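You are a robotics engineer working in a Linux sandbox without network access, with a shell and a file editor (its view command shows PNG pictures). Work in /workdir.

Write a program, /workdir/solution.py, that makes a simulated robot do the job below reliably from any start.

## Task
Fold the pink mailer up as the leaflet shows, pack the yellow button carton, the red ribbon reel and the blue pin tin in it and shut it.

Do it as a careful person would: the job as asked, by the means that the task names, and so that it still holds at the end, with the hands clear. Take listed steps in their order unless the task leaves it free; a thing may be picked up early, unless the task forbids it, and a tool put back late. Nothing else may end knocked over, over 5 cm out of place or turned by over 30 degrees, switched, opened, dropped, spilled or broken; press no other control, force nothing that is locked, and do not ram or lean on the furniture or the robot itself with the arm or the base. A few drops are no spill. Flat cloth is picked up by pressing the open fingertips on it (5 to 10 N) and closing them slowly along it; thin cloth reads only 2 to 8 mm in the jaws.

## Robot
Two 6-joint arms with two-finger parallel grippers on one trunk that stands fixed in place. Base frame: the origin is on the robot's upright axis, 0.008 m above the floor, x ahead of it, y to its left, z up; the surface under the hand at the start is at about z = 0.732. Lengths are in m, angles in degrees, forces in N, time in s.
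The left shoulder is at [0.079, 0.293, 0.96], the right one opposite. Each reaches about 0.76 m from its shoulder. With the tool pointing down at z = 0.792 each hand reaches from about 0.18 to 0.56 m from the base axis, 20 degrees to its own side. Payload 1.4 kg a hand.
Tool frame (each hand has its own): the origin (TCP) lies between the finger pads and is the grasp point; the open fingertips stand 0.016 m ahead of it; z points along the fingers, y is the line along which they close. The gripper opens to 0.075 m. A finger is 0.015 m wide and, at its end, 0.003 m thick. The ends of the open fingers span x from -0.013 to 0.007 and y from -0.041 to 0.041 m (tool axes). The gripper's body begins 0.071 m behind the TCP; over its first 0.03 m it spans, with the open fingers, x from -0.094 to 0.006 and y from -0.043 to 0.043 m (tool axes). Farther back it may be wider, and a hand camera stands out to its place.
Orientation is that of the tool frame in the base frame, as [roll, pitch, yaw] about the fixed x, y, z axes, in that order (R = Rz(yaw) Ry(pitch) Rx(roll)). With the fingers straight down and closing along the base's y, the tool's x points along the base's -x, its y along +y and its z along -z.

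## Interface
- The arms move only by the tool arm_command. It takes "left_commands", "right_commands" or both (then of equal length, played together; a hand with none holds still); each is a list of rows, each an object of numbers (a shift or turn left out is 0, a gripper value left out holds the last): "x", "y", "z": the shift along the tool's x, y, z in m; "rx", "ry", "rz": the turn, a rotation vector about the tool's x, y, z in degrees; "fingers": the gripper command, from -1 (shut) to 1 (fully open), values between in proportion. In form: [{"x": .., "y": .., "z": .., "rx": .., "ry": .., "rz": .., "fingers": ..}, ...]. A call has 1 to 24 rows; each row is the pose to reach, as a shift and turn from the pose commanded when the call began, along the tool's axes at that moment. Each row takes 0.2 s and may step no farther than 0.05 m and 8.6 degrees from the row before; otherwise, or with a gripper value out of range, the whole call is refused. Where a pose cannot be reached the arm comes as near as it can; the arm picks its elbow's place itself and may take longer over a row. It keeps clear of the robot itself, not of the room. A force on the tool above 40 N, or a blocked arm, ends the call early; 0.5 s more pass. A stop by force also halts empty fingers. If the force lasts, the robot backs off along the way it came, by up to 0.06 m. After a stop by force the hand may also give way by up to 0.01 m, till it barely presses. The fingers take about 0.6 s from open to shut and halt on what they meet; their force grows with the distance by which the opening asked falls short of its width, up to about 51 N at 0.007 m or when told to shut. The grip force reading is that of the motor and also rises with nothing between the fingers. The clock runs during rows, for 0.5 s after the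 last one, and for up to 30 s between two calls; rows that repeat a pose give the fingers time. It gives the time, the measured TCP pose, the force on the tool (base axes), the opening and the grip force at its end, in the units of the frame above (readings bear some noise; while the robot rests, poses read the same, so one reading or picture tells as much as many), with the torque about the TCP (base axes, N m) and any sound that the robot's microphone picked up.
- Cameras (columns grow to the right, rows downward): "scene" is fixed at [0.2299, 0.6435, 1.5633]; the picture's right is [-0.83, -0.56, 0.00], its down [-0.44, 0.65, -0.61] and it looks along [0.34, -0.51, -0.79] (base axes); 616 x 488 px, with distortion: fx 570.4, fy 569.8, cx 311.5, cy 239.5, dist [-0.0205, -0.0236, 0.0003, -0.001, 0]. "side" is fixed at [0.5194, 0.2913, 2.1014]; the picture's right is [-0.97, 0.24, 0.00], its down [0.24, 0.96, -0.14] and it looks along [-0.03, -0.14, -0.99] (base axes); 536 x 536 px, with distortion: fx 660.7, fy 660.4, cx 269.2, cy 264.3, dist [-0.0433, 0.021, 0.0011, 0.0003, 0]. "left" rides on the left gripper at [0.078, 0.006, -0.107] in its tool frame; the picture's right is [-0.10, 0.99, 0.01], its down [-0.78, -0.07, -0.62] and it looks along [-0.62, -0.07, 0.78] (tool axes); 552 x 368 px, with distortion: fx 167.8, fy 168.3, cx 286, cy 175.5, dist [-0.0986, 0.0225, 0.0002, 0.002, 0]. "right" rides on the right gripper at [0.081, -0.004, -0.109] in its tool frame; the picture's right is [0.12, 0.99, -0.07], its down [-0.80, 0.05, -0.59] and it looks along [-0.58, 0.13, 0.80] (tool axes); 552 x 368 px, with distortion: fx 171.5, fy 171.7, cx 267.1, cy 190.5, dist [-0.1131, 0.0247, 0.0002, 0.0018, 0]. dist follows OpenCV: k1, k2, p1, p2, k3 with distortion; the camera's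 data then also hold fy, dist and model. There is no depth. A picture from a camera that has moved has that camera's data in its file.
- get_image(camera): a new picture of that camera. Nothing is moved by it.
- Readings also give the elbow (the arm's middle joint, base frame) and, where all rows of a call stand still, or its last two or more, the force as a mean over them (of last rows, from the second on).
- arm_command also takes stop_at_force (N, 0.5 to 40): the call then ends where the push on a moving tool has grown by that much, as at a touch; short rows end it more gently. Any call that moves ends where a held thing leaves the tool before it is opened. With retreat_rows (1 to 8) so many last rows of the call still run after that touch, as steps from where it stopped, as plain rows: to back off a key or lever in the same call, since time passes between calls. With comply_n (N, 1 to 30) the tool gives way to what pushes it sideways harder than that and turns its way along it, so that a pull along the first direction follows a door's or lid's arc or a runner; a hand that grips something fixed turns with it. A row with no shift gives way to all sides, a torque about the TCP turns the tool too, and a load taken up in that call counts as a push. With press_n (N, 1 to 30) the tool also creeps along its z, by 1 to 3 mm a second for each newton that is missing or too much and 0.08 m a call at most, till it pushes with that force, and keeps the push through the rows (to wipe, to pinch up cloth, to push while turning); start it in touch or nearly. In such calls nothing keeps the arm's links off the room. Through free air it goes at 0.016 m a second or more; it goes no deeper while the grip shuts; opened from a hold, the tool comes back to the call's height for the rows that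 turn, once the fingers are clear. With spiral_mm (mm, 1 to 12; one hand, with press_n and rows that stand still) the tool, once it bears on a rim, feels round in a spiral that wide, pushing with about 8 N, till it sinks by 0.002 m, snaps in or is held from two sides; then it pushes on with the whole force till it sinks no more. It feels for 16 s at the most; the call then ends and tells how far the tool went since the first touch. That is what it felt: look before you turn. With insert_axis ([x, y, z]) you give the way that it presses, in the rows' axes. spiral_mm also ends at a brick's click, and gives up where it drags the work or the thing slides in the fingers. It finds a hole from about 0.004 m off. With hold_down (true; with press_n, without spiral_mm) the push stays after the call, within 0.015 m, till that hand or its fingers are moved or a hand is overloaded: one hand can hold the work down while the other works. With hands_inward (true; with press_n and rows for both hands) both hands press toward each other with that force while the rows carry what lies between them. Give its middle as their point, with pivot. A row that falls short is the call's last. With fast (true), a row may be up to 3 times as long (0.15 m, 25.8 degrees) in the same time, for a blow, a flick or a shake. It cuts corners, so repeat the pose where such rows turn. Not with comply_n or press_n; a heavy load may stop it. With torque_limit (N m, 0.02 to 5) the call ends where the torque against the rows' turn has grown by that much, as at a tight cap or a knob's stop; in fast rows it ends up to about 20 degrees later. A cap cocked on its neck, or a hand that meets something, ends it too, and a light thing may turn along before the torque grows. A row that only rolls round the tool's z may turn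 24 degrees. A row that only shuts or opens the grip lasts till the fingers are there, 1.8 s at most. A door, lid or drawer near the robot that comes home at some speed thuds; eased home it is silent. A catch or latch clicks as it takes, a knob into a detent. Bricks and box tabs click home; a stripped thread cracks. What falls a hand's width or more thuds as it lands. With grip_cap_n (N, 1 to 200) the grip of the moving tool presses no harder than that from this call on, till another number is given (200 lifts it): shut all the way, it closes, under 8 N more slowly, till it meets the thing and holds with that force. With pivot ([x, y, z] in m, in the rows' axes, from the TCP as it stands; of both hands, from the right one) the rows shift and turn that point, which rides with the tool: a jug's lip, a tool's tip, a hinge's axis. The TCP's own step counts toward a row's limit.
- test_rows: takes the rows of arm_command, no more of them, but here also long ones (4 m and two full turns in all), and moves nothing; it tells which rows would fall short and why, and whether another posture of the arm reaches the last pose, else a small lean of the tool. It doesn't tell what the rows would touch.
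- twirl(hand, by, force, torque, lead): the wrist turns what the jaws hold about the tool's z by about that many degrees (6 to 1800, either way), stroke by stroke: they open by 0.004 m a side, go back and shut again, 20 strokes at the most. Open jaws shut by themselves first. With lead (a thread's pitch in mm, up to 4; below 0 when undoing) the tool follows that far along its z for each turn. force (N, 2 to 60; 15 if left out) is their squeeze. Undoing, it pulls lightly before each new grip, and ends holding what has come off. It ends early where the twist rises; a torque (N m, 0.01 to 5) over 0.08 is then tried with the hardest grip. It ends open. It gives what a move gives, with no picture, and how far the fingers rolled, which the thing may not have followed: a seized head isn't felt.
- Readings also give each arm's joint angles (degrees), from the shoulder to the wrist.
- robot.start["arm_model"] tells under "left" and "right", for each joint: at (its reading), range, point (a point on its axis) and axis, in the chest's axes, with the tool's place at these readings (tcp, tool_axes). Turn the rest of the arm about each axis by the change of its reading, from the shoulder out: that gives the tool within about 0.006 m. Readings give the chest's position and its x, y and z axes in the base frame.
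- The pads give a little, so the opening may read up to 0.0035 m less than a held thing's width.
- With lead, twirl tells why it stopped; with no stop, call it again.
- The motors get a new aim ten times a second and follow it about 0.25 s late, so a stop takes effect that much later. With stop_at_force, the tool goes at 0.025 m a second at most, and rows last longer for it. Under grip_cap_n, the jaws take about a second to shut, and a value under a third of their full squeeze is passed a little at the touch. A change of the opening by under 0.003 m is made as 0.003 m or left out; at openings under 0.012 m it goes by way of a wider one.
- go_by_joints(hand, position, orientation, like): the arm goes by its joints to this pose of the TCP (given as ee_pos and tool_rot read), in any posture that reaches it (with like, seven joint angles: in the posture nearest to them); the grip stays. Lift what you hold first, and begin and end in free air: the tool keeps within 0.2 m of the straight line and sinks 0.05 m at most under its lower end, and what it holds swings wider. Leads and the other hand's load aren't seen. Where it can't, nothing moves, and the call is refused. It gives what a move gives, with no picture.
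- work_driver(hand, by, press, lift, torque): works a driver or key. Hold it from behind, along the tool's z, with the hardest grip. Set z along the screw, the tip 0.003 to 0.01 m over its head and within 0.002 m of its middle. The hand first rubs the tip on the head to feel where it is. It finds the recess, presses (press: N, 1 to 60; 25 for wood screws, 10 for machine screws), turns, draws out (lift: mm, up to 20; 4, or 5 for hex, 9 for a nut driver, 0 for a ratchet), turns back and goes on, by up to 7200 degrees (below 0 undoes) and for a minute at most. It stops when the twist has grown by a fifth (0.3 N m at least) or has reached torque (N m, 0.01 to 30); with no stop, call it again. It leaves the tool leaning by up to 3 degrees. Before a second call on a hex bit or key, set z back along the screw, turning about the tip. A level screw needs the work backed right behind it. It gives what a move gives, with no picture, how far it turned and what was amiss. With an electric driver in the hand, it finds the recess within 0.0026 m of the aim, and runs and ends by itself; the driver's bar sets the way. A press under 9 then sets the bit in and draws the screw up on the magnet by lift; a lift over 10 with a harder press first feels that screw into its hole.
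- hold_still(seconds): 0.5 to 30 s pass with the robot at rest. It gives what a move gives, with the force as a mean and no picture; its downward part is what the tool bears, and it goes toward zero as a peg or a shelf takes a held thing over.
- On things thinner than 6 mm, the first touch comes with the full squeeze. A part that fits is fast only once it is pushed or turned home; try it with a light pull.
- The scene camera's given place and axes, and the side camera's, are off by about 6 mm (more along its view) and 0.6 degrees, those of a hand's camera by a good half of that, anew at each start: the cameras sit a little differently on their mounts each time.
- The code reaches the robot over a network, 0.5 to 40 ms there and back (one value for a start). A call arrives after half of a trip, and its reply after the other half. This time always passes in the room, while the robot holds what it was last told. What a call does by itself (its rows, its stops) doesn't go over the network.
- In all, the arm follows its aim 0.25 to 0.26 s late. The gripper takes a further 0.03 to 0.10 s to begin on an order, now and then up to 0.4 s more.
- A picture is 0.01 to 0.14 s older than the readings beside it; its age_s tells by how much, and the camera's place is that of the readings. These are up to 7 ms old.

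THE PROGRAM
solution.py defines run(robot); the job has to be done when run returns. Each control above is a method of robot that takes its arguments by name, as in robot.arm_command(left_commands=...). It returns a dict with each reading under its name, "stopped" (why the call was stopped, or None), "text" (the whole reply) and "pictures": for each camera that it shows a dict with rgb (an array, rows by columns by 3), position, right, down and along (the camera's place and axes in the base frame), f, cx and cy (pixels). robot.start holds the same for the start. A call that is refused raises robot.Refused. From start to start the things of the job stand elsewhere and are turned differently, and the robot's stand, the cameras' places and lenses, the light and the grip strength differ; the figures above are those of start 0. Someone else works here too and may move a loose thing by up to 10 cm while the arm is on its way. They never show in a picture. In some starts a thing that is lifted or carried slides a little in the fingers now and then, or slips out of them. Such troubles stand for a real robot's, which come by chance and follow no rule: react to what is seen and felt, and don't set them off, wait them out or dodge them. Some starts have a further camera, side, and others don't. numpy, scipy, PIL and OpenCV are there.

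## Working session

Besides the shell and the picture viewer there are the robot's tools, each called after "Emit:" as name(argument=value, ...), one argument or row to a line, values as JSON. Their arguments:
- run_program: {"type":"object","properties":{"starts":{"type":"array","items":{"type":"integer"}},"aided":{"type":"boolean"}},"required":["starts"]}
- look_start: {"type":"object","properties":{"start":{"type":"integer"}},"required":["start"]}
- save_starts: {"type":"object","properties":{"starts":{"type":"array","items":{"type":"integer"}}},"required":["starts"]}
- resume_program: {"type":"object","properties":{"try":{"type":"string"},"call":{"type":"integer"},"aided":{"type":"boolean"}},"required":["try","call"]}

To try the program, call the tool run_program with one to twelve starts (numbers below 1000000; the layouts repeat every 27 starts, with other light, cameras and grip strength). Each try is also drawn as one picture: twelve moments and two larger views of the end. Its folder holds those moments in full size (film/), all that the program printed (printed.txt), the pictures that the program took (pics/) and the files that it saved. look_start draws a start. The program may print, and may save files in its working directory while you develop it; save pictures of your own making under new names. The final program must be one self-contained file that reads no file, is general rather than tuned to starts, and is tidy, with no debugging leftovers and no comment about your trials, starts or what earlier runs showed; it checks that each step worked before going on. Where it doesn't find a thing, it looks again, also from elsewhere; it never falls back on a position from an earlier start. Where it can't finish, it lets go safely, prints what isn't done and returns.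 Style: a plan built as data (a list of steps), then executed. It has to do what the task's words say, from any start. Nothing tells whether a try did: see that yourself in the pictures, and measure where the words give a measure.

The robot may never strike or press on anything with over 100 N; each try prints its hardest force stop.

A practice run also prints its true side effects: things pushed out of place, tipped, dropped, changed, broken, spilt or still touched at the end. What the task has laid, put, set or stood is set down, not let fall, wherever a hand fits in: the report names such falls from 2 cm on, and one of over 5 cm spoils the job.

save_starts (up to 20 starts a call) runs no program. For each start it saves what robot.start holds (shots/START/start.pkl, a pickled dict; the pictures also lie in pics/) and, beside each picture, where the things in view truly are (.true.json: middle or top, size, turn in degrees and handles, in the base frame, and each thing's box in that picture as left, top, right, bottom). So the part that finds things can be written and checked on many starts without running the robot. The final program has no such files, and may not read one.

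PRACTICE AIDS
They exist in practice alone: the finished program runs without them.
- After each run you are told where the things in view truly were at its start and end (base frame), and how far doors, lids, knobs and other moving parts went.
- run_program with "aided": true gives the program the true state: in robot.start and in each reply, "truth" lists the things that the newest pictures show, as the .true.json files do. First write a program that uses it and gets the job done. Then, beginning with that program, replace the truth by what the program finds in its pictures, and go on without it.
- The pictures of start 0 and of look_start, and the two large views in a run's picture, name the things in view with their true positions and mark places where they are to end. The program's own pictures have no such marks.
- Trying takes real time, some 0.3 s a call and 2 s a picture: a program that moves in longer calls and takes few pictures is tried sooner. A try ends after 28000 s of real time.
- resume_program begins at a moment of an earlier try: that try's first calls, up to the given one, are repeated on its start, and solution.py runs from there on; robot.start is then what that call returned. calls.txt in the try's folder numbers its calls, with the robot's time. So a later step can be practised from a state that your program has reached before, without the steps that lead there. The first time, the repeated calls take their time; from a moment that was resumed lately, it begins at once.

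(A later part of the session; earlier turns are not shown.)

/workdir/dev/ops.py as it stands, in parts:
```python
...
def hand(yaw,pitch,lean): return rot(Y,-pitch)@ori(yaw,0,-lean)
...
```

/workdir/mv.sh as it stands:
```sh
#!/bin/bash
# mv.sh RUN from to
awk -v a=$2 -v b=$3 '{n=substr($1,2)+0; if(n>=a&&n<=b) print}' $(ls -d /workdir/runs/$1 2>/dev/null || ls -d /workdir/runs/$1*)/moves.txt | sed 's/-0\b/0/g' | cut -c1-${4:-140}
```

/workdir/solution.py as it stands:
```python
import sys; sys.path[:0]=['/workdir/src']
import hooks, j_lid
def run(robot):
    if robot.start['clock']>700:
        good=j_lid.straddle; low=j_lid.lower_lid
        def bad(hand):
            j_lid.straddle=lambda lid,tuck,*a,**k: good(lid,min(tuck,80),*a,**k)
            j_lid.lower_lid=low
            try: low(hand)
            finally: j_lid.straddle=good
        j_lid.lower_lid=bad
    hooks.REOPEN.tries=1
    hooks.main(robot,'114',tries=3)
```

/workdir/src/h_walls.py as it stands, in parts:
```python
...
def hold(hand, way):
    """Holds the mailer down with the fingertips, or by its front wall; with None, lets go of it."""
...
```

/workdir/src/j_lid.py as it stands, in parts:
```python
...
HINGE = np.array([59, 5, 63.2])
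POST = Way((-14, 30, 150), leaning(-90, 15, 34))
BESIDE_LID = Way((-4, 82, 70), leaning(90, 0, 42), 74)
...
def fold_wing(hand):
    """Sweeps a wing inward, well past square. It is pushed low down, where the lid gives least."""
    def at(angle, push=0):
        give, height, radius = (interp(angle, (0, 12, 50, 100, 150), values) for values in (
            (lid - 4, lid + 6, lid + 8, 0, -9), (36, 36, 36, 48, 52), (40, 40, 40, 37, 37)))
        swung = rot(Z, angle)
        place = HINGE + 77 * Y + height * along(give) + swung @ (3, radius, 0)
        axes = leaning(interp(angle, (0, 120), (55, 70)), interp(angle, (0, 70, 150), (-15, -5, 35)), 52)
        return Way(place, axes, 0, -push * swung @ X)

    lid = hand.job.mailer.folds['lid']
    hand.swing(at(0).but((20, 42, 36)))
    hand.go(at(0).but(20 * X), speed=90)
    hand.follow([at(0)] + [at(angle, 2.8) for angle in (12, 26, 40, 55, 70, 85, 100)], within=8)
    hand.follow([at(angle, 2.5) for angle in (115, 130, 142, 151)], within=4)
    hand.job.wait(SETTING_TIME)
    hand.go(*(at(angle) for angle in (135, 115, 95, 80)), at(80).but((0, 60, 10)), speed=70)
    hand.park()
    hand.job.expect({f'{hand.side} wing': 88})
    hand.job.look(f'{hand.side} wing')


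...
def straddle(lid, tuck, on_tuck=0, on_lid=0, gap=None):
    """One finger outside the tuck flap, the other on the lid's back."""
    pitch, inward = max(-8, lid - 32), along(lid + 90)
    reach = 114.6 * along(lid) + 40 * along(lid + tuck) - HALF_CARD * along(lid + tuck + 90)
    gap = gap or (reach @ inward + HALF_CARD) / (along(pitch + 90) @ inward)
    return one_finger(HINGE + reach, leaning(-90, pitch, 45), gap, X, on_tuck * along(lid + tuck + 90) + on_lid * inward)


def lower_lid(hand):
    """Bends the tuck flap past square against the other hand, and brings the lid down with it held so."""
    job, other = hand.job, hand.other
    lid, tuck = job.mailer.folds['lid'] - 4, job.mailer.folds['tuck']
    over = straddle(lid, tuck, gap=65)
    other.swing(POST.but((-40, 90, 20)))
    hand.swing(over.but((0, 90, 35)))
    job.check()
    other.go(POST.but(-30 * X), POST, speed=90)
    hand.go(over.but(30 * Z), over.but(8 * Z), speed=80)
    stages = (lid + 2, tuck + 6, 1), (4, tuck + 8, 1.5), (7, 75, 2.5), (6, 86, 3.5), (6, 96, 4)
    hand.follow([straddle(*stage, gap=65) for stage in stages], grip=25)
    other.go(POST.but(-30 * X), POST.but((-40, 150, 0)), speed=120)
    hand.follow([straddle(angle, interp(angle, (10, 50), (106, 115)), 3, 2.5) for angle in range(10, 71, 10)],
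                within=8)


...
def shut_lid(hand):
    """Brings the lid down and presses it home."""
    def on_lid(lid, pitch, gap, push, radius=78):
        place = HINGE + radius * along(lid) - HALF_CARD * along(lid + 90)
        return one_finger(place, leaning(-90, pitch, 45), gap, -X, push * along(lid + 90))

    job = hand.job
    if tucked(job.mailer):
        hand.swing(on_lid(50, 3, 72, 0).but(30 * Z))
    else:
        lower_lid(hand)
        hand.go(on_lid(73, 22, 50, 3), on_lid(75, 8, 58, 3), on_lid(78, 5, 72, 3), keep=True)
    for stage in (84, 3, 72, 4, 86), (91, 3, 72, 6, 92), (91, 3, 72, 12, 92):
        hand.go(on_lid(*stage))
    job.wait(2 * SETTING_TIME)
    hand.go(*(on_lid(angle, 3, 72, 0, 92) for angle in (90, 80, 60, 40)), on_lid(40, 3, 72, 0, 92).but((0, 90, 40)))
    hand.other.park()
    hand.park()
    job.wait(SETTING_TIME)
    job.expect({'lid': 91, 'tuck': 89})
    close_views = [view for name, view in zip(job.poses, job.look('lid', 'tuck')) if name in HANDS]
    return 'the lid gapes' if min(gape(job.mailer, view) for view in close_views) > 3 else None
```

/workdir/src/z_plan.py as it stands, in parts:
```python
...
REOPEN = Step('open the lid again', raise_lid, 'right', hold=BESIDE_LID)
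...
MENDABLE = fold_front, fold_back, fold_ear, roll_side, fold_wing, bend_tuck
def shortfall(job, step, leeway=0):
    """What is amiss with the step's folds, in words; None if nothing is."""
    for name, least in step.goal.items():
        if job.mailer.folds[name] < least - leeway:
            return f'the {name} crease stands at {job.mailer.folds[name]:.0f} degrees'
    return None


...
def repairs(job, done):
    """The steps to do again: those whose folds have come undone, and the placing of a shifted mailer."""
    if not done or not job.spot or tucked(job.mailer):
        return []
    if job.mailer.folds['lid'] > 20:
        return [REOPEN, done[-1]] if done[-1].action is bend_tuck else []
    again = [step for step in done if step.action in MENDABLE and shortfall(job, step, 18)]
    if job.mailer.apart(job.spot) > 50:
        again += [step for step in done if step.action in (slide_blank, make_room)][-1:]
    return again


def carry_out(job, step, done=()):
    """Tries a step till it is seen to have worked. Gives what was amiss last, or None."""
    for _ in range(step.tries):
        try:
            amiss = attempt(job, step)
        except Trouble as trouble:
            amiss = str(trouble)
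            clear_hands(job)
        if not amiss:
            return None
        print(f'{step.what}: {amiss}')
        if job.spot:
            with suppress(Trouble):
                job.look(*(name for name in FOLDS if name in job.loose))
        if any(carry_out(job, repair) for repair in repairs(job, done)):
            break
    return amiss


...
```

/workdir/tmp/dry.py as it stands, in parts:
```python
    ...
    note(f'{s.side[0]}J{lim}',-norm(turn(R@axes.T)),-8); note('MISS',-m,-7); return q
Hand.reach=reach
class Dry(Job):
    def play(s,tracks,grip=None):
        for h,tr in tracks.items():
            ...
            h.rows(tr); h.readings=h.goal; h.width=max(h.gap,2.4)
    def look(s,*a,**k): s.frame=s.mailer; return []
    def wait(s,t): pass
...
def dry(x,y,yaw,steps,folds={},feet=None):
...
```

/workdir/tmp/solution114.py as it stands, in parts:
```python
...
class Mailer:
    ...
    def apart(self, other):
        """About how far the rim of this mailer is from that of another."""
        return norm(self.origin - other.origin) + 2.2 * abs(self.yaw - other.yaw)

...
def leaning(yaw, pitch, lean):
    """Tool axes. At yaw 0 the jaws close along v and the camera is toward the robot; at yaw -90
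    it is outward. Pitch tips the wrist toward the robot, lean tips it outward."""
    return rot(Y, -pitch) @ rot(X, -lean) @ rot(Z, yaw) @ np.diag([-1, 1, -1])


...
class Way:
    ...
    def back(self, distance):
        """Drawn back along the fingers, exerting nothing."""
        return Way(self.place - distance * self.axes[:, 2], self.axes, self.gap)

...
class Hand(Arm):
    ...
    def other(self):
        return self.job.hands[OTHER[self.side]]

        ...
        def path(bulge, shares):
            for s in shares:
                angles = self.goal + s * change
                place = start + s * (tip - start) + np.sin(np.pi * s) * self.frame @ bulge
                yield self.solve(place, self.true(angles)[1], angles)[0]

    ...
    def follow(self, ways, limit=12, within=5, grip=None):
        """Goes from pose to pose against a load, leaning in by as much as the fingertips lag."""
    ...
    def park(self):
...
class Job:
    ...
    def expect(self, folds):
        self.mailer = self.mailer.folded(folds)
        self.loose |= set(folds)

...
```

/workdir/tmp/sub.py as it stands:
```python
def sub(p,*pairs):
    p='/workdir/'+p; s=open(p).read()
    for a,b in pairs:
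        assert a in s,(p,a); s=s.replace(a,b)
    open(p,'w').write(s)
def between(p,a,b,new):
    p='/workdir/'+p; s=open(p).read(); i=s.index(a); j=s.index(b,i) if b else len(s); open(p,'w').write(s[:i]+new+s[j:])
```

```bash
cd /workdir && python3 - <<'E'
import sys; sys.path[:0]=['tmp']
from sub import *
sub('src/j_lid.py',("POST = Way((-14, 30, 150), leaning(-90, 15, 34))","POST = Way((-9, 24, 134), leaning(-90, 15, 34))"),
('''    hand.follow([straddle(*stage, gap=65) for stage in stages], grip=25)
''','''    hand.follow([straddle(*stage, gap=65) for stage in stages], within=7, grip=25)
    hand.follow([straddle(7, 106, 4, gap=54), straddle(8, 114, 4, 2)])
'''),
('''    hand.follow([straddle(angle, interp(angle, (10, 50), (106, 115)), 3, 2.5) for angle in range(10, 71, 10)],
                within=8)
''','''    hand.follow([straddle(angle, 114, 3, 2.5) for angle in range(20, 71, 10)], within=7)
'''))
sub('src/z_plan.py',('''    if job.mailer.folds['lid'] > 20:
        return [REOPEN, done[-1]] if done[-1].action is bend_tuck else []
    again = [step for step in done if step.action in MENDABLE and shortfall(job, step, 18)]
    if job.mailer.apart(job.spot) > 50:
        again += [step for step in done if step.action in (slide_blank, make_room)][-1:]
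    return again
''','''    shifted = job.mailer.apart(job.spot) > 50
    placing = [step for step in done if shifted and step.action in (slide_blank, make_room)][-1:]
    if job.mailer.folds['lid'] > 20:
        return [REOPEN, *placing, done[-1]] if done[-1].action is bend_tuck else []
    return [step for step in done if step.action in MENDABLE and shortfall(job, step, 18)] + placing
'''))
E
OMP_NUM_THREADS=1 python3 tmp/dry.py 24 28 "[(385,100,3),(390,10,-5),(420,60,0)]"; sed -n '/^def make_room/,/^def lift/p' src/h_walls.py
```

```text
{24: 'fold_wing', 25: 'fold_wing', 26: 'bend_tuck', 27: 'shut_lid'}
def make_room(hand, needs):
    """The other hand moves the mailer by its front wall to where the next stage goes best."""
    job = hand.job
    job.mailer = job.frame = job.spot = job.table.best_spot(job.mailer, needs)
    hand.other.go(CLAMP.but(Z), speed=40, spin=15)
    job.look()


# ---------------------------------------------------------------- front wall, back wall and ears

SETTING_TIME = 5    # a crease takes its set while it is held overfolded


def lift_front(hand):multiprocessing.pool.RemoteTraceback: 
"""
Traceback (most recent call last):
  File "/workdir/tmp/dry.py", line 43, in f
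    def f(p): return dry(*p,range(a,b),F)
                     ~~~^^^^^^^^^^^^^^^^^
  File "/workdir/tmp/dry.py", line 32, in dry
    try: attempt(j,s)
         ~~~~~~~^^^^^
  File "/workdir/src/z_plan.py", line 71, in attempt
    return step.action(hand, *step.details) or shortfall(job, step)
           ~~~~~~~~~~~^^^^^^^^^^^^^^^^^^^^^
  File "/workdir/src/j_lid.py", line 136, in shut_lid
    return 'the lid gapes' if min(gape(job.mailer, view) for view in close_views) > 3 else None
                              ~~~^^^^^^^^^^^^^^^^^^^^^^^^^^^^^^^^^^^^^^^^^^^^^^^^
ValueError: min() iterable argument is empty
"""

The above exception was the direct cause of the following exception:

Traceback (most recent call last):
  File "/workdir/tmp/dry.py", line 55, in <module>
    for p,r in zip(P,Pool(2).map(f,P)): print(p,r)
                     ~~~~~~~~~~~^^^^^
ValueError: min() iterable argument is empty
```

```bash
cd /workdir && python3 - <<'E'
import sys; sys.path[:0]=['tmp']
from sub import *
sub('tmp/dry.py',("s.frame=s.mailer; return []","s.frame=s.mailer; return [0]*4"),("Hand.reach=reach\n","Hand.reach=reach\nimport j_lid; j_lid.gape=lambda *a:0\n"))
E
OMP_NUM_THREADS=1 python3 tmp/dry.py 24 28 "[(385,100,3),(390,10,-5),(420,60,0)]" 2>&1 | tail -5; sed -n '/^def lower_lid/,/^def raise_lid/p' src/j_lid.py; sed -i "s/hooks.main(robot,'114',tries=3)/hooks.PLAN[-1].tries=2; hooks.main(robot,'114')/" solution.py; tail -2 solution.py
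```

```text
{24: 'fold_wing', 25: 'fold_wing', 26: 'bend_tuck', 27: 'shut_lid'}
(385, 100, 3) 24:rLidBody@30+4 25:lLidBody@30+6 27:armsC@78+4,rLidBody@78+8,rLidBody@80-14
(390, 10, -5) 24:rLidBody@30+4 25:lLidBody@30+6 27:armsC@78+5,rLidBody@78+8,rLidBody@80-14
(420, 60, 0) 24:rLidBody@30+4 25:lLidBody@30+6 27:rLidArm@20+8,armsC@78+4,rLidBody@78+8,rLidBody@80-14
def lower_lid(hand):
    """Bends the tuck flap past square against the other hand, and brings the lid down with it held so."""
    job, other = hand.job, hand.other
    lid, tuck = job.mailer.folds['lid'] - 4, job.mailer.folds['tuck']
    over = straddle(lid, tuck, gap=65)
    other.swing(POST.but((-40, 90, 20)))
    hand.swing(over.but((0, 90, 35)))
    job.check()
    other.go(POST.but(-30 * X), POST, speed=90)
    hand.go(over.but(30 * Z), over.but(8 * Z), speed=80)
    stages = (lid + 2, tuck + 6, 1), (4, tuck + 8, 1.5), (7, 75, 2.5), (6, 86, 3.5), (6, 96, 4)
    hand.follow([straddle(*stage, gap=65) for stage in stages], within=7, grip=25)
    hand.follow([straddle(7, 106, 4, gap=54), straddle(8, 114, 4, 2)])
    other.go(POST.but(-30 * X), POST.but((-40, 150, 0)), speed=120)
    hand.follow([straddle(angle, 114, 3, 2.5) for angle in range(20, 71, 10)], within=7)


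def raise_lid(hand):
    hooks.REOPEN.tries=1
    hooks.PLAN[-1].tries=2; hooks.main(robot,'114')
```

Emit:
resume_program(
  try="114_start37",
  call=1023,
  aided=true,
)

```text
start 37: the program ran to its end; ended at 1177 s after 481 calls; force stops 0; side effects: notions mailer front is still touched; picture: runs/121_start37/film.png
truly, at the start (base frame, m): pink mailer middle [0.402, 0.138, 0.749], turned -104.0 degrees; yellow button carton middle [0.51, -0.096, 0.764], turned 128.0 degrees; pink mailer inside top [0.406, 0.137, 0.75], turned -104.0 degrees; red ribbon reel middle [0.338, -0.173, 0.764], turned 88.0 degrees; blue pin tin middle [0.409, -0.143, 0.764], turned 123.0 degrees; pink mailer front wall middle [0.314, 0.16, 0.749], turned to 0.0 degrees (shut 90.0, open 0.0); pink mailer right front ear middle [0.288, 0.047, 0.749], turned to -0.0 degrees (shut 90.0, open 0.0); pink mailer right outer wall middle [0.372, 0.017, 0.749], turned to -0.0 degrees (shut 90.0, open 0.0); pink mailer right wall top middle [0.364, -0.017, 0.749], turned to 0.0 degrees (shut 90.0, open 0.0); pink mailer left front ear middle [0.343, 0.272, 0.749], turned to -0.0 degrees (shut 90.0, open 0.0); pink mailer right inner wall middle [0.355, -0.05, 0.749], turned to 0.0 degrees (shut 90.0, open 0.0); pink mailer back wall middle [0.49, 0.116, 0.749], turned to -0.0 degrees (shut 90.0, open 0.0); pink mailer left outer wall middle [0.432, 0.259, 0.749], turned to -0.0 degrees (shut 90.0, open 0.0); pink mailer right back ear middle [0.461, 0.004, 0.749], turned to 0.0 degrees (shut 90.0, open 0.0); pink mailer left wall top middle [0.441, 0.293, 0.749], turned to 0.0 degrees (shut 90.0, open 0.0); pink mailer left back ear middle [0.517, 0.229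, 0.749], turned to 0.0 degrees (shut 90.0, open 0.0)
truly, at the end (base frame, m): pink mailer middle [0.385, 0.115, 0.749], turned -88.0 degrees; yellow button carton middle [0.391, 0.057, 0.758], turned -1.0 degrees; pink mailer inside top [0.389, 0.115, 0.751], turned -88.0 degrees; red ribbon reel middle [0.398, 0.163, 0.758], turned 49.0 degrees; blue pin tin middle [0.361, 0.12, 0.758], turned 93.0 degrees; pink mailer front wall middle [0.326, 0.113, 0.78], turned to 89.4 degrees (shut 90.0, open 0.0); pink mailer right inner wall middle [0.388, 0.028, 0.781], turned to 86.3 degrees (shut 90.0, open 0.0); pink mailer right wall top middle [0.388, 0.025, 0.812], turned to 93.0 degrees (shut 90.0, open 0.0); pink mailer right outer wall middle [0.388, 0.021, 0.781], turned to 89.6 degrees (shut 90.0, open 0.0); pink mailer left lid wing middle [0.422, 0.198, 0.871], turned to 91.0 degrees (shut 90.0, open 0.0); pink mailer right lid wing middle [0.428, 0.034, 0.872], turned to 89.5 degrees (shut 90.0, open 0.0); pink mailer back wall middle [0.444, 0.117, 0.781], turned to 89.3 degrees (shut 90.0, open 0.0); pink mailer left wall top middle [0.382, 0.205, 0.812], turned to 92.5 degrees (shut 90.0, open 0.0); pink mailer left inner wall middle [0.382, 0.201, 0.78], turned to 86.8 degrees (shut 90.0, open 0.0); pink mailer lid middle [0.448, 0.117, 0.869], turned to -2.6 degrees (shut 90.0, open 0.0); pink mailer left outer wall middle [0.382, 0.208, 0.78], turned to 89.6 degrees (shut 90.0, open 0.0)
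truly, parts that move: pink mailer front wall turns from 90 (shut) to 0 (open) degrees: 0 at the start, 0 to 91.2 on the way, 89.4 at the end; pink mailer right front ear turns from 90 (shut) to 0 (open) degrees: -0 at the start, -0 to 89.5 on the way, 89.5 at the end; pink mailer right outer wall turns from 90 (shut) to 0 (open) degrees: -0 at the start, -0 to 89.6 on the way, 89.6 at the end; pink mailer right wall top turns from 90 (shut) to 0 (open) degrees: 0 at the start, 0 to 93.1 on the way, 93 at the end; pink mailer left front ear turns from 90 (shut) to 0 (open) degrees: -0 at the start, -0 to 89.5 on the way, 89.5 at the end; pink mailer right inner wall turns from 90 (shut) to 0 (open) degrees: 0 at the start, 0 to 86.3 on the way, 86.3 at the end; pink mailer back wall turns from 90 (shut) to 0 (open) degrees: -0 at the start, -0 to 91.2 on the way, 89.3 at the end; pink mailer left outer wall turns from 90 (shut) to 0 (open) degrees: -0 at the start, -0 to 90.4 on the way, 89.6 at the end
shut the lid: the lid gapes
shut the lid: the lid gapes
```

```bash
cd /workdir && d=$(ls -dt runs/*_start37 | head -1); r=$(basename $d | cut -d_ -f1); cut -c1-200 $d/log.txt | tail -n +9 | grep -v look | head -22; awk '/raise_lid/{p=1} p' $d/moves.txt | grep "lower_lid\|shut_lid" | sed 's/-0\b/0/g' | cut -d' ' -f2,4- | cut -c7-110 | tail -n +4
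```

```text
#1166 879s [26] bend_tuck left ok 383,101,2 tuck=59
#1240 944s [27] shut_lid right FAIL the lid gapes 399,100,-0 lid=54 tuck=48
#1277 982s [] raise_lid right ok 402,100,-1 lid=-10
#1322 1024s [26] bend_tuck left ok 402,95,-1 lid=-2 tuck=60
#1366 1051s EXTRA {'stopped in row 1 (right hand)': 'the held thing left the tool; the commanded pose is now the measured one'}
#1408 1094s [27] shut_lid right FAIL the lid gapes 433,87,-8 lid=55 tuck=48
#1445 1131s [] raise_lid right ok 437,83,-9 lid=-10
#1479 1152s [18] make_room left ok 382,102,2
#1496 1177s [26] bend_tuck left ok 382,103,2 lid=-3 tuck=60
#1496 1177s GAVE UP
#1496 1177s end real 902 cpu 29
lid:75 66,2,207 e3,-3,3 f0,1,0 g64 c-1,0,0,0 
lid:77 59,2,197 e2,-3,6 f0,0,-2 g64 c-1,0,0,0 lid=1
lid:77 46,7,181 e0,2,-6 f-1,0,-1 g64 c6,-1,0,-6 lid=10 tuck=68
lid:77 37,10,176 e0,5,-4 f-1,0,-2 g64 c10,-3,0,-9 lid=15
lid:77 38,8,168 e-1,3,-5 f0,0,-3 g64 c10,-3,0,-9 tuck=81
lid:77 37,8,156 e-3,3,-9 f1,0,-2 g64 c10,-3,0,-9 tuck=97
lid:77 38,7,158 e-2,2,-8 f1,-1,-1 g64 c12,-2,0,-9 lid=18 tuck=94
lid:77 41,4,165 e1,-1,0 f0,0,-1 g64 c12,-2,0,-9 tuck=85
lid:78 42,3,168 e7,-2,9 f0,-1,-2 g54 c12,-2,0,-9 
lid:78 40,1,166 e6,-4,7 f0,0,-2 g54 c12,-2,0,-9 
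lid:78 34,2,162 e0,-3,3 f1,1,-3 g54 c12,-2,0,-9 tuck=88
lid:78 22,5,150 e-6,0,-4 f0,1,-2 g40 c19,-5,0,-10 lid=25 tuck=98
lid:78 24,6,150 e-4,1,-4 f0,1,-2 g40 c21,-6,0,-10 
lid:78 26,6,153 e-3,1,-1 f0,1,-2 g39 c21,-6,0,-10 tuck=95
lid:79 -47,177,133 e2,3,-1 f0,-2,1 g0 c22,-6,0,-10 tuck=92
lid:80 8,3,143 e-4,-2,2 f1,1,-2 g43 c22,-6,0,-10 lid=36 tuck=79
lid:80 -2,4,132 e-2,-1,2 f1,0,-2 g46 c22,-6,0,-10 lid=43
lid:80 -11,5,119 e-1,0,0 f1,1,-1 g46 c22,-7,0,-10 lid=51
lid:80 -16,6,108 e4,1,2 f1,1,-1 g46 c29,-8,0,-9 lid=58
lid:80 -21,7,95 e5,2,4 f2,0,-2 g46 c33,-9,0,-9 lid=65 tuck=73
lid:80 -26,5,82 e4,0,5 f1,1,-2 g46 c37,-9,0,-8 lid=72 Rtop=93 tuck=69
id:126 -63,9,71 e-10,4,-7 f0,0,-2 g72 c27,-10,0,-8 lid=85 tuck=59
id:128 -64,9,69 e-2,4,-3 f0,0,-4 g72 c27,-10,0,-8 tuck=51
id:128 -65,8,65 e4,3,4 f1,-2,-9 g72 c27,-9,0,-8 tuck=42
id:128 -66,10,62 e3,5,1 f0,-1,-14 g72 c27,-9,0,-8 tuck=37
id:130 -34,94,173 e1,-1,0 f0,0,0 g72 c27,-9,0,-8 lid=55 tuck=48
id:131 0,191,130 e0,1,0 f0,-1,0 g0 c27,-9,0,-8 
id:132 -1,192,129 e-1,2,-1 f0,0,0 g21 c27,-9,0,-8 
```

```bash
cd /workdir && python3 - <<'E'
import sys; sys.path[:0]=['tmp']
from sub import *
sub('src/j_lid.py',("POST = Way((-9, 24, 134)","POST = Way((10, 24, 136)"),
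("stages = (lid + 2, tuck + 6, 1), (4, tuck + 8, 1.5), (7, 75, 2.5), (6, 86, 3.5), (6, 96, 4)","stages = (lid, tuck + 6, 1), (-3, 76, 2.5), (-3, 88, 3.5), (-3, 99, 4)"),
("[straddle(7, 106, 4, gap=54), straddle(8, 114, 4, 2)]","[straddle(-3, 109, 4, gap=54), straddle(-2, 116, 4, 2)]"),
("for angle in range(20, 71, 10)], within=7)","for angle in range(10, 71, 10)], within=7)"))
E
OMP_NUM_THREADS=1 python3 tmp/dry.py 24 28 "[(385,100,3),(390,10,-5),(445,60,0)]" 2>&1 | tail -3
```

```text
(385, 100, 3) 24:rLidBody@30+4 25:lLidBody@30+6 27:lLidBody@74+8,armsC@78+1,rLidBody@80-14
(390, 10, -5) 24:rLidBody@30+4 25:lLidBody@30+6 27:lLidBody@74+8,armsC@78+3,rLidBody@80-14
(445, 60, 0) 24:rLidBody@30+4 25:lJ4@27-9,lJ4@28-10,lLidBody@30+6 27:rLidArm@20+7,lLidBody@74+8,rJ@75-10,armsC@78+0,rLidBody@80-15
```

Emit:
resume_program(
  try="114_start37",
  call=1023,
  aided=true,
)

```text
start 37: the program ran to its end; ended at 1180 s after 475 calls; force stops 0; side effects: notions mailer front is still touched; picture: runs/122_start37/film.png
truly, at the start (base frame, m): pink mailer middle [0.402, 0.138, 0.749], turned -104.0 degrees; yellow button carton middle [0.51, -0.096, 0.764], turned 128.0 degrees; pink mailer inside top [0.406, 0.137, 0.75], turned -104.0 degrees; red ribbon reel middle [0.338, -0.173, 0.764], turned 88.0 degrees; blue pin tin middle [0.409, -0.143, 0.764], turned 123.0 degrees; pink mailer front wall middle [0.314, 0.16, 0.749], turned to 0.0 degrees (shut 90.0, open 0.0); pink mailer right front ear middle [0.288, 0.047, 0.749], turned to -0.0 degrees (shut 90.0, open 0.0); pink mailer right outer wall middle [0.372, 0.017, 0.749], turned to -0.0 degrees (shut 90.0, open 0.0); pink mailer right wall top middle [0.364, -0.017, 0.749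], turned to 0.0 degrees (shut 90.0, open 0.0); pink mailer left front ear middle [0.343, 0.272, 0.749], turned to -0.0 degrees (shut 90.0, open 0.0); pink mailer right inner wall middle [0.355, -0.05, 0.749], turned to 0.0 degrees (shut 90.0, open 0.0); pink mailer back wall middle [0.49, 0.116, 0.749], turned to -0.0 degrees (shut 90.0, open 0.0); pink mailer left outer wall middle [0.432, 0.259, 0.749], turned to -0.0 degrees (shut 90.0, open 0.0); pink mailer right back ear middle [0.461, 0.004, 0.749], turned to 0.0 degrees (shut 90.0, open 0.0); pink mailer left wall top middle [0.441, 0.293, 0.749], turned to 0.0 degrees (shut 90.0, open 0.0); pink mailer left back ear middle [0.517, 0.229, 0.749], turned to 0.0 degrees (shut 90.0, open 0.0)
truly, at the end (base frame, m): pink mailer middle [0.385, 0.115, 0.749], turned -88.0 degrees; yellow button carton middle [0.394, 0.059, 0.758], turned -2.0 degrees; pink mailer inside top [0.389, 0.115, 0.75], turned -88.0 degrees; red ribbon reel middle [0.403, 0.165, 0.758], turned 49.0 degrees; blue pin tin middle [0.365, 0.122, 0.758], turned 91.0 degrees; pink mailer front wall middle [0.326, 0.113, 0.78], turned to 89.4 degrees (shut 90.0, open 0.0); pink mailer right inner wall middle [0.388, 0.029, 0.781], turned to 86.3 degrees (shut 90.0, open 0.0); pink mailer right wall top middle [0.388, 0.025, 0.812], turned to 93.0 degrees (shut 90.0, open 0.0); pink mailer right outer wall middle [0.388, 0.022, 0.781], turned to 89.6 degrees (shut 90.0, open 0.0); pink mailer left lid wing middle [0.424, 0.199, 0.872], turned to 90.0 degrees (shut 90.0, open 0.0); pink mailer back wall middle [0.445, 0.118, 0.781], turned to 89.2 degrees (shut 90.0, open 0.0); pink mailer right lid wing middle [0.43, 0.035, 0.872], turned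 to 89.4 degrees (shut 90.0, open 0.0); pink mailer left wall top middle [0.382, 0.206, 0.812], turned to 92.5 degrees (shut 90.0, open 0.0); pink mailer left inner wall middle [0.382, 0.202, 0.78], turned to 86.8 degrees (shut 90.0, open 0.0); pink mailer lid middle [0.45, 0.118, 0.869], turned to -4.4 degrees (shut 90.0, open 0.0); pink mailer left outer wall middle [0.382, 0.209, 0.78], turned to 89.6 degrees (shut 90.0, open 0.0)
truly, parts that move: pink mailer front wall turns from 90 (shut) to 0 (open) degrees: 0 at the start, 0 to 91.2 on the way, 89.4 at the end; pink mailer right front ear turns from 90 (shut) to 0 (open) degrees: -0 at the start, -0 to 89.5 on the way, 89.5 at the end; pink mailer right outer wall turns from 90 (shut) to 0 (open) degrees: -0 at the start, -0 to 89.6 on the way, 89.6 at the end; pink mailer right wall top turns from 90 (shut) to 0 (open) degrees: 0 at the start, 0 to 93.1 on the way, 93 at the end; pink mailer left front ear turns from 90 (shut) to 0 (open) degrees: -0 at the start, -0 to 89.5 on the way, 89.5 at the end; pink mailer right inner wall turns from 90 (shut) to 0 (open) degrees: 0 at the start, 0 to 86.3 on the way, 86.3 at the end; pink mailer back wall turns from 90 (shut) to 0 (open) degrees: -0 at the start, -0 to 91.2 on the way, 89.2 at the end; pink mailer left outer wall turns from 90 (shut) to 0 (open) degrees: -0 at the start, -0 to 90.4 on the way, 89.6 at the end
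shut the lid: the lid gapes
shut the lid: the lid gapes
```

```bash
cd /workdir && d=$(ls -dt runs/*_start37 | head -1); cut -c1-200 $d/log.txt | tail -n +9 | grep -v look | head -22; awk '/raise_lid/{p=1} p' $d/moves.txt | grep "lower_lid\|shut_lid" | sed 's/-0\b/0/g' | cut -d' ' -f2,4- | cut -c10-110 | tail -n +4 | head -32
```

```text
#1164 881s [26] bend_tuck left ok 384,101,2 tuck=59
#1248 951s [27] shut_lid right FAIL the lid gapes 393,102,-5 lid=54 tuck=48
#1285 990s [] raise_lid right ok 396,101,-5 lid=-10
#1330 1032s [26] bend_tuck left ok 397,95,-6 lid=-1 tuck=59
#1402 1096s [27] shut_lid right FAIL the lid gapes 426,90,-9 lid=55 tuck=51
#1439 1134s [] raise_lid right ok 429,89,-10 lid=-10
#1473 1155s [18] make_room left ok 384,103,2
#1490 1180s [26] bend_tuck left ok 382,102,2 lid=-4 tuck=64
#1490 1180s GAVE UP
#1490 1180s end real 955 cpu 35
:75 61,4,203 e-1,-1,-1 f0,1,0 g66 c0,-1,0,-1 tuck=62
:77 61,4,195 e2,-1,3 f0,0,-1 g66 c1,0,0,-2 tuck=68
:77 57,6,182 e-3,1,-4 f0,1,-2 g66 c6,-1,0,-5 lid=2 tuck=80
:77 56,6,174 e-2,1,-4 f1,1,-3 g66 c7,0,0,-6 tuck=89
:77 57,7,167 e-1,2,-3 f2,1,-3 g66 c7,0,0,-6 tuck=98
:78 55,7,163 e2,2,-2 f1,1,-3 g55 c7,0,0,-6 tuck=109
:78 43,5,158 e-2,0,-2 f1,1,-3 g42 c7,0,0,-6 lid=8 tuck=113
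:79 -30,177,135 e0,3,-1 f0,-1,1 g0 c11,-1,0,-5 
:80 19,3,150 e-7,-2,-2 f1,1,-1 g41 c11,-1,0,-6 lid=23 tuck=102
:80 20,4,151 e-6,-1,-2 f1,2,-1 g41 c11,-1,0,-6 
:80 11,3,142 e-1,-2,1 f1,1,-1 g44 c11,-1,0,-6 lid=30 Rtop=93 tuck=98
:80 2,4,133 e2,-1,3 f1,1,-2 g44 c11,-1,0,-5 lid=37
:80 -6,6,119 e5,1,0 f1,1,-1 g44 c19,-4,0,-4 lid=47 tuck=95
:80 -14,6,107 e6,1,1 f0,1,0 g44 c25,-5,0,-4 lid=56 tuck=89
:80 -21,6,94 e5,1,2 f1,1,-1 g44 c28,-4,0,-4 lid=64 tuck=83
:80 -25,5,79 e5,0,3 f0,3,0 g44 c32,-4,0,-4 lid=72 tuck=79
126 -62,11,72 e-9,6,-6 f0,0,-2 g72 c31,-6,0,-4 lid=84 tuck=62
128 -64,10,68 e-1,5,-3 f-1,-1,-4 g72 c31,-6,0,-4 tuck=52
128 -64,9,64 e5,4,3 f0,-3,-9 g72 c31,-5,0,-4 tuck=45
128 -66,11,61 e3,6,0 f0,-1,-14 g72 c31,-5,0,-4 lid=87 tuck=38
130 -35,95,172 e0,0,-1 f0,0,0 g72 c31,-5,0,-4 lid=55 tuck=51
131 -1,191,129 e-1,1,-1 f0,-1,0 g0 c31,-5,0,-4 
132 0,193,127 e0,3,-3 f-1,0,1 g25 c31,-5,0,-4 
```

```bash
cd /workdir && python3 - <<'E'
import sys; sys.path[:0]=['tmp']
from sub import *
sub('src/j_lid.py',
('''    """Bends the tuck flap past square against the other hand, and brings the lid down with it held so."""''',
'''    """Bends the tuck flap past square and brings the lid down with it held so.

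    The other hand first keeps the lid from falling forward, then the box from sliding back.
    """'''),
('''(-3, 88, 3.5), (-3, 99, 4)
    hand.follow([straddle(*stage, gap=65) for stage in stages], within=7, grip=25)
    hand.follow([straddle(-3, 109, 4, gap=54), straddle(-2, 116, 4, 2)])
''','''(-3, 88, 3.5), (-3, 99, 4), (-4, 108, 4), (-6, 116, 4)
    hand.follow([straddle(*stage, gap=65) for stage in stages], within=7, grip=25)
'''),
('''    hand.follow([straddle(angle, 114, 3, 2.5) for angle in range(10, 71, 10)], within=7)
''','''    job.expect({'lid': 2, 'tuck': 112})
    job.look()
    hold(other, BESIDE_LID)
    hand.follow([straddle(0, 118, 4, gap=56)] + [straddle(angle, 118, 3, 2) for angle in range(0, 71, 10)], within=7)
'''),
('''        hand.go(on_lid(73, 22, 50, 3), on_lid(75, 8, 58, 3), on_lid(78, 5, 72, 3), keep=True)
''','''        hand.go(on_lid(73, 22, 50, 3), on_lid(75, 8, 58, 3), on_lid(78, 5, 72, 3), keep=True)
        job.expect({'lid': 85, 'tuck': 94})
        hold(hand.other, None)
'''),
("    hand.other.park()\n    hand.park()\n    job.wait(SETTING_TIME)","    hand.park()\n    job.wait(SETTING_TIME)"))
sub('src/z_plan.py',('''    for _ in range(step.tries):
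''','''    for left in reversed(range(step.tries)):
'''),("        if any(carry_out(job, repair)","        if left and any(carry_out(job, repair)"))
E
OMP_NUM_THREADS=1 python3 tmp/dry.py 24 28 "[(385,100,3),(390,10,-5),(425,60,0)]" 2>&1 | tail -3
```

```text
(385, 100, 3) 24:rLidBody@30+4 25:lLidBody@30+6 27:lLidBody@77+8
(390, 10, -5) 24:rLidBody@30+4 25:lLidBody@30+6 27:lLidBody@77+8
(425, 60, 0) 24:rLidBody@30+4 25:lLidBody@30+6 27:rLidArm@20+8,lLidBody@77+8
```

Emit:
resume_program(
  try="114_start37",
  call=1023,
  aided=true,
)

```text
start 37: the program ran to its end; ended at 953 s after 261 calls; force stops 0; side effects: none; picture: runs/123_start37/film.png
truly, at the start (base frame, m): pink mailer middle [0.402, 0.138, 0.749], turned -104.0 degrees; yellow button carton middle [0.51, -0.096, 0.764], turned 128.0 degrees; pink mailer inside top [0.406, 0.137, 0.75], turned -104.0 degrees; red ribbon reel middle [0.338, -0.173, 0.764], turned 88.0 degrees; blue pin tin middle [0.409, -0.143, 0.764], turned 123.0 degrees; pink mailer front wall middle [0.314, 0.16, 0.749], turned to 0.0 degrees (shut 90.0, open 0.0); pink mailer right front ear middle [0.288, 0.047, 0.749], turned to -0.0 degrees (shut 90.0, open 0.0); pink mailer right outer wall middle [0.372, 0.017, 0.749], turned to -0.0 degrees (shut 90.0, open 0.0); pink mailer right wall top middle [0.364, -0.017, 0.749], turned to 0.0 degrees (shut 90.0, open 0.0); pink mailer left front ear middle [0.343, 0.272, 0.749], turned to -0.0 degrees (shut 90.0, open 0.0); pink mailer right inner wall middle [0.355, -0.05, 0.749], turned to 0.0 degrees (shut 90.0, open 0.0); pink mailer back wall middle [0.49, 0.116, 0.749], turned to -0.0 degrees (shut 90.0, open 0.0); pink mailer left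 outer wall middle [0.432, 0.259, 0.749], turned to -0.0 degrees (shut 90.0, open 0.0); pink mailer right back ear middle [0.461, 0.004, 0.749], turned to 0.0 degrees (shut 90.0, open 0.0); pink mailer left wall top middle [0.441, 0.293, 0.749], turned to 0.0 degrees (shut 90.0, open 0.0); pink mailer left back ear middle [0.517, 0.229, 0.749], turned to 0.0 degrees (shut 90.0, open 0.0)
truly, at the end (base frame, m): pink mailer middle [0.397, 0.115, 0.749], turned -96.0 degrees; yellow button carton middle [0.399, 0.06, 0.758], turned -9.0 degrees; pink mailer inside top [0.401, 0.115, 0.75], turned -96.0 degrees; red ribbon reel middle [0.423, 0.158, 0.758], turned 42.0 degrees; blue pin tin middle [0.385, 0.124, 0.766], turned 86.0 degrees; pink mailer left lid wing middle [0.444, 0.193, 0.871], turned to 89.7 degrees (shut 90.0, open 0.0); pink mailer right lid wing middle [0.428, 0.03, 0.871], turned to 89.7 degrees (shut 90.0, open 0.0); pink mailer left wall top middle [0.406, 0.205, 0.811], turned to 92.7 degrees (shut 90.0, open 0.0); pink mailer right wall top middle [0.388, 0.026, 0.811], turned to 93.1 degrees (shut 90.0, open 0.0); pink mailer left outer wall middle [0.406, 0.208, 0.78], turned to 89.6 degrees (shut 90.0, open 0.0); pink mailer right outer wall middle [0.388, 0.022, 0.78], turned to 89.6 degrees (shut 90.0, open 0.0); pink mailer left inner wall middle [0.406, 0.201, 0.78], turned to 86.6 degrees (shut 90.0, open 0.0); pink mailer right inner wall middle [0.388, 0.029, 0.78], turned to 86.3 degrees (shut 90.0, open 0.0); notions board middle [0.421, -0.147, 0.752], turned -62.0 degrees; pink mailer tuck flap middle [0.438, 0.111, 0.939], turned to 66.6 degrees (shut 90.0, open 0.0); pink mailer lid middle [0.459, 0.109, 0.869], turned to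 -2.8 degrees (shut 90.0, open 0.0)
truly, parts that move: pink mailer front wall turns from 90 (shut) to 0 (open) degrees: 0 at the start, 0 to 91.2 on the way, 89.9 at the end; pink mailer right front ear turns from 90 (shut) to 0 (open) degrees: -0 at the start, -0 to 89.5 on the way, 89.5 at the end; pink mailer right outer wall turns from 90 (shut) to 0 (open) degrees: -0 at the start, -0 to 89.6 on the way, 89.6 at the end; pink mailer right wall top turns from 90 (shut) to 0 (open) degrees: 0 at the start, 0 to 93.1 on the way, 93.1 at the end; pink mailer left front ear turns from 90 (shut) to 0 (open) degrees: -0 at the start, -0 to 89.5 on the way, 89.5 at the end; pink mailer right inner wall turns from 90 (shut) to 0 (open) degrees: 0 at the start, 0 to 86.3 on the way, 86.3 at the end; pink mailer back wall turns from 90 (shut) to 0 (open) degrees: -0 at the start, -0 to 91.2 on the way, 89.6 at the end; pink mailer left outer wall turns from 90 (shut) to 0 (open) degrees: -0 at the start, -0 to 89.6 on the way, 89.6 at the end
shut the lid: left hand would fall short: row 17, 18, 19, 20 (row 17: joint 6 at its end (1 is at the shoulder); short by 0.001 m and 151.0 degrees; another posture of the arm reaches the last pose)
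shut the lid: left hand would fall short: row 17, 18, 19, 20 (row 17: joint 6 at its end (1 is at the shoulder); short by 0.001 m and 157.0 degrees; another posture of the arm reaches the last pose)
```

```bash
cd /workdir && d=$(ls -dt runs/*_start37 | head -1); cut -c1-200 $d/log.txt | tail -n +9 | grep -v "look.*wing" | head -22; awk '/raise_lid/{p=1} p' $d/moves.txt | awk '/lower_lid/{p=1} p' | sed 's/-0\b/0/g' | cut -d' ' -f2- | sed 's/^[a-z_]*//' | tail -n +4 | head -40
```

```text
#1166 882s [26] bend_tuck left ok 383,101,2 tuck=59
#1176 889s   look q0.83 2.5,2.1,0.2
#1210 908s   look q0.62 0.4,1.4,0.3 tuck 99/80
#1211 908s SHORT left hand would fall short: row 17, 18, 19, 20 (row 17: joint 6 at its end (1 is at the shoulder); short by 0.001 m and 151.0 degr
#1211 908s [27] shut_lid right FAIL OutOfReach('left hand would fall short: row 17, 18, 19, 20 (row 17: joint 6 at its end (1 is at the shoulder); short by 0.001 m and 151.0 degrees; ano['shut_lid:130
#1227 920s   look q0.84 2.1,2.0,-0.0
#1260 940s SHORT left hand would fall short: row 17, 18, 19, 20 (row 17: joint 6 at its end (1 is at the shoulder); short by 0.001 m and 157.0 degr
#1260 940s [27] shut_lid right FAIL OutOfReach('left hand would fall short: row 17, 18, 19, 20 (row 17: joint 6 at its end (1 is at the shoulder); short by 0.001 m and 157.0 degrees; ano['shut_lid:130
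#1276 952s   look q0.85 2.4,2.0,0.1
#1276 952s GAVE UP
#1276 952s end real 418 cpu 23
```

```bash
cd /workdir && python3 - <<'E'
import sys; sys.path[:0]=['tmp']
from sub import *
sub('src/j_lid.py',("POST.but((-40, 150, 0)), speed=120)\n","POST.but((-40, 150, 0)), speed=120)\n    other.park()\n"))
E
./mv.sh 123_start37 1236 1260 | cut -d' ' -f2- | sed 's/^[a-z_]*//'; OMP_NUM_THREADS=1 python3 tmp/dry.py 24 28 "[(385,100,3),(390,10,-5),(425,60,0)]" 2>&1 | tail -3
```

```text
:77 l 11,25,135 e1,1,-1 f0,-1,1 g0 c-1,-1,0,0 
:78 r 60,4,198 e-2,-1,-7 f0,1,2 g64 c0,-1,0,-1 tuck=66
:80 r 59,3,196 e-1,-2,3 f0,0,-2 g64 c1,-1,0,-2 
:80 r 58,6,182 e-1,1,-4 f0,1,-2 g64 c3,-1,0,-3 tuck=82
:80 r 57,6,174 e-1,1,-5 f0,1,-3 g64 c4,-1,0,-4 tuck=93
:80 r 55,8,167 e-2,3,-3 f1,1,-3 g64 c4,-1,0,-4 lid=0 tuck=100
:80 r 59,8,160 e-1,3,-5 f2,1,-3 g64 c4,-1,0,-4 tuck=111
:80 r 73,8,161 e8,3,1 f1,0,-3 g64 c4,-1,2,-4 lid=-4 tuck=117
:80 r 69,6,162 e4,1,2 f1,-1,-3 g64 c4,-1,1,-4 
:81 l -29,176,135 e1,2,-1 f-1,0,1 g0 c4,-1,0,-4 
:33 l -47,173,135 e1,3,-1 f-1,0,1 g0 c0,-1,0,0 
(385, 100, 3) 24:rLidBody@30+4 25:lLidBody@30+6 27:lLidBody@77+8
(390, 10, -5) 24:rLidBody@30+4 25:lLidBody@30+6 27:lLidBody@77+8
(425, 60, 0) 24:rLidBody@30+4 25:lLidBody@30+6 27:rLidArm@20+8,lLidBody@77+8
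```

Emit:
resume_program(
  try="114_start37",
  call=1023,
  aided=true,
)

```text
start 37: the program ran to its end; ended at 1009 s after 379 calls; force stops 0; side effects: none; picture: runs/124_start37/film.png
truly, at the start (base frame, m): pink mailer middle [0.402, 0.138, 0.749], turned -104.0 degrees; yellow button carton middle [0.51, -0.096, 0.764], turned 128.0 degrees; pink mailer inside top [0.406, 0.137, 0.75], turned -104.0 degrees; red ribbon reel middle [0.338, -0.173, 0.764], turned 88.0 degrees; blue pin tin middle [0.409, -0.143, 0.764], turned 123.0 degrees; pink mailer front wall middle [0.314, 0.16, 0.749], turned to 0.0 degrees (shut 90.0, open 0.0); pink mailer right front ear middle [0.288, 0.047, 0.749], turned to -0.0 degrees (shut 90.0, open 0.0); pink mailer right outer wall middle [0.372, 0.017, 0.749], turned to -0.0 degrees (shut 90.0, open 0.0); pink mailer right wall top middle [0.364, -0.017, 0.749], turned to 0.0 degrees (shut 90.0, open 0.0); pink mailer left front ear middle [0.343, 0.272, 0.749], turned to -0.0 degrees (shut 90.0, open 0.0); pink mailer right inner wall middle [0.355, -0.05, 0.749], turned to 0.0 degrees (shut 90.0, open 0.0); pink mailer back wall middle [0.49, 0.116, 0.749], turned to -0.0 degrees (shut 90.0, open 0.0); pink mailer left outer wall middle [0.432, 0.259, 0.749], turned to -0.0 degrees (shut 90.0, open 0.0); pink mailer right back ear middle [0.461, 0.004, 0.749], turned to 0.0 degrees (shut 90.0, open 0.0); pink mailer left wall top middle [0.441, 0.293, 0.749], turned to 0.0 degrees (shut 90.0, open 0.0); pink mailer left back ear middle [0.517, 0.229, 0.749], turned to 0.0 degrees (shut 90.0, open 0.0)
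truly, at the end (base frame, m): pink mailer middle [0.394, 0.124, 0.749], turned -99.0 degrees; yellow button carton middle [0.393, 0.069, 0.758], turned -12.0 degrees; pink mailer inside top [0.398, 0.124, 0.75], turned -99.0 degrees; red ribbon reel middle [0.422, 0.167, 0.758], turned 39.0 degrees; blue pin tin middle [0.38, 0.132, 0.758], turned 80.0 degrees; pink mailer left lid wing middle [0.445, 0.199, 0.871], turned to 90.9 degrees (shut 90.0, open 0.0); pink mailer left wall top middle [0.407, 0.214, 0.811], turned to 94.9 degrees (shut 90.0, open 0.0); pink mailer right lid wing middle [0.42, 0.037, 0.871], turned to 89.7 degrees (shut 90.0, open 0.0); pink mailer right wall top middle [0.38, 0.035, 0.811], turned to 93.1 degrees (shut 90.0, open 0.0); pink mailer left outer wall middle [0.408, 0.217, 0.78], turned to 89.6 degrees (shut 90.0, open 0.0); pink mailer left inner wall middle [0.407, 0.21, 0.78], turned to 84.7 degrees (shut 90.0, open 0.0); pink mailer right outer wall middle [0.38, 0.032, 0.78], turned to 89.6 degrees (shut 90.0, open 0.0); notions board middle [0.421, -0.147, 0.752], turned -62.0 degrees; pink mailer right inner wall middle [0.381, 0.039, 0.78], turned to 86.3 degrees (shut 90.0, open 0.0); pink mailer tuck flap middle [0.433, 0.118, 0.936], turned to 71.9 degrees (shut 90.0, open 0.0); pink mailer lid middle [0.456, 0.115, 0.869], turned to -2.8 degrees (shut 90.0, open 0.0)
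truly, parts that move: pink mailer front wall turns from 90 (shut) to 0 (open) degrees: 0 at the start, 0 to 91.2 on the way, 89.9 at the end; pink mailer right front ear turns from 90 (shut) to 0 (open) degrees: -0 at the start, -0 to 89.5 on the way, 89.5 at the end; pink mailer right outer wall turns from 90 (shut) to 0 (open) degrees: -0 at the start, -0 to 89.6 on the way, 89.6 at the end; pink mailer right wall top turns from 90 (shut) to 0 (open) degrees: 0 at the start, 0 to 93.1 on the way, 93.1 at the end; pink mailer left front ear turns from 90 (shut) to 0 (open) degrees: -0 at the start, -0 to 89.5 on the way, 89.5 at the end; pink mailer right inner wall turns from 90 (shut) to 0 (open) degrees: 0 at the start, 0 to 86.3 on the way, 86.3 at the end; pink mailer back wall turns from 90 (shut) to 0 (open) degrees: -0 at the start, -0 to 91.2 on the way, 89.7 at the end; pink mailer left outer wall turns from 90 (shut) to 0 (open) degrees: -0 at the start, -0 to 90.4 on the way, 89.6 at the end
shut the lid: a hand was held up on its way
shut the lid: the right hand is caught on something
```

```bash
cd /workdir && d=$(ls -dt runs/*_start37 | head -1); cut -c1-200 $d/log.txt | tail -n +9 | grep -v "look.*wing" | head -22; awk '/raise_lid/{p=1} p' $d/moves.txt | awk '/lower_lid/{p=1} p' | sed 's/-0\b/0/g' | cut -d' ' -f2- | sed 's/^[a-z_]*//' | tail -n +4 | head -40
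```

```text
#1168 884s [26] bend_tuck left ok 385,101,2 tuck=59
#1178 891s   look q0.83 2.5,2.2,-0.0
#1212 912s   look q0.67 2.0,0.4,0.7 tuck 102/80
#1218 914s   look q0.69 0.6,1.0,0.5 tuck 99/80
#1228 918s   look q0.64 0.8,-0.1,1.0 tuck 99/80
#1278 942s   look q0.61 -0.5,3.2,-0.5 lid 90/-5 tuck 94/67
#1282 944s [27] shut_lid right FAIL Trouble('a hand was held up on its way')['shut_lid:136', 'go:137', 'play:57'] 389,107,-1 lid=-5 tuck=67
#1298 954s   look q0.81 2.4,1.9,-0.5 tuck 91/67
#1374 995s [27] shut_lid right FAIL Trouble('the right hand is caught on something')['shut_lid:131', 'lower_lid:86', 'follow:183'] 394,103,-6 Lwing=96 lid=2 tuck=125
#1378 998s EXTRA {'stopped in row 5 (right hand)': 'the held thing left the tool; the commanded pose is now the measured one'}
#1394 1008s   look q0.83 2.4,1.8,0.3
#1394 1008s GAVE UP
#1394 1008s end real 503 cpu 24
```

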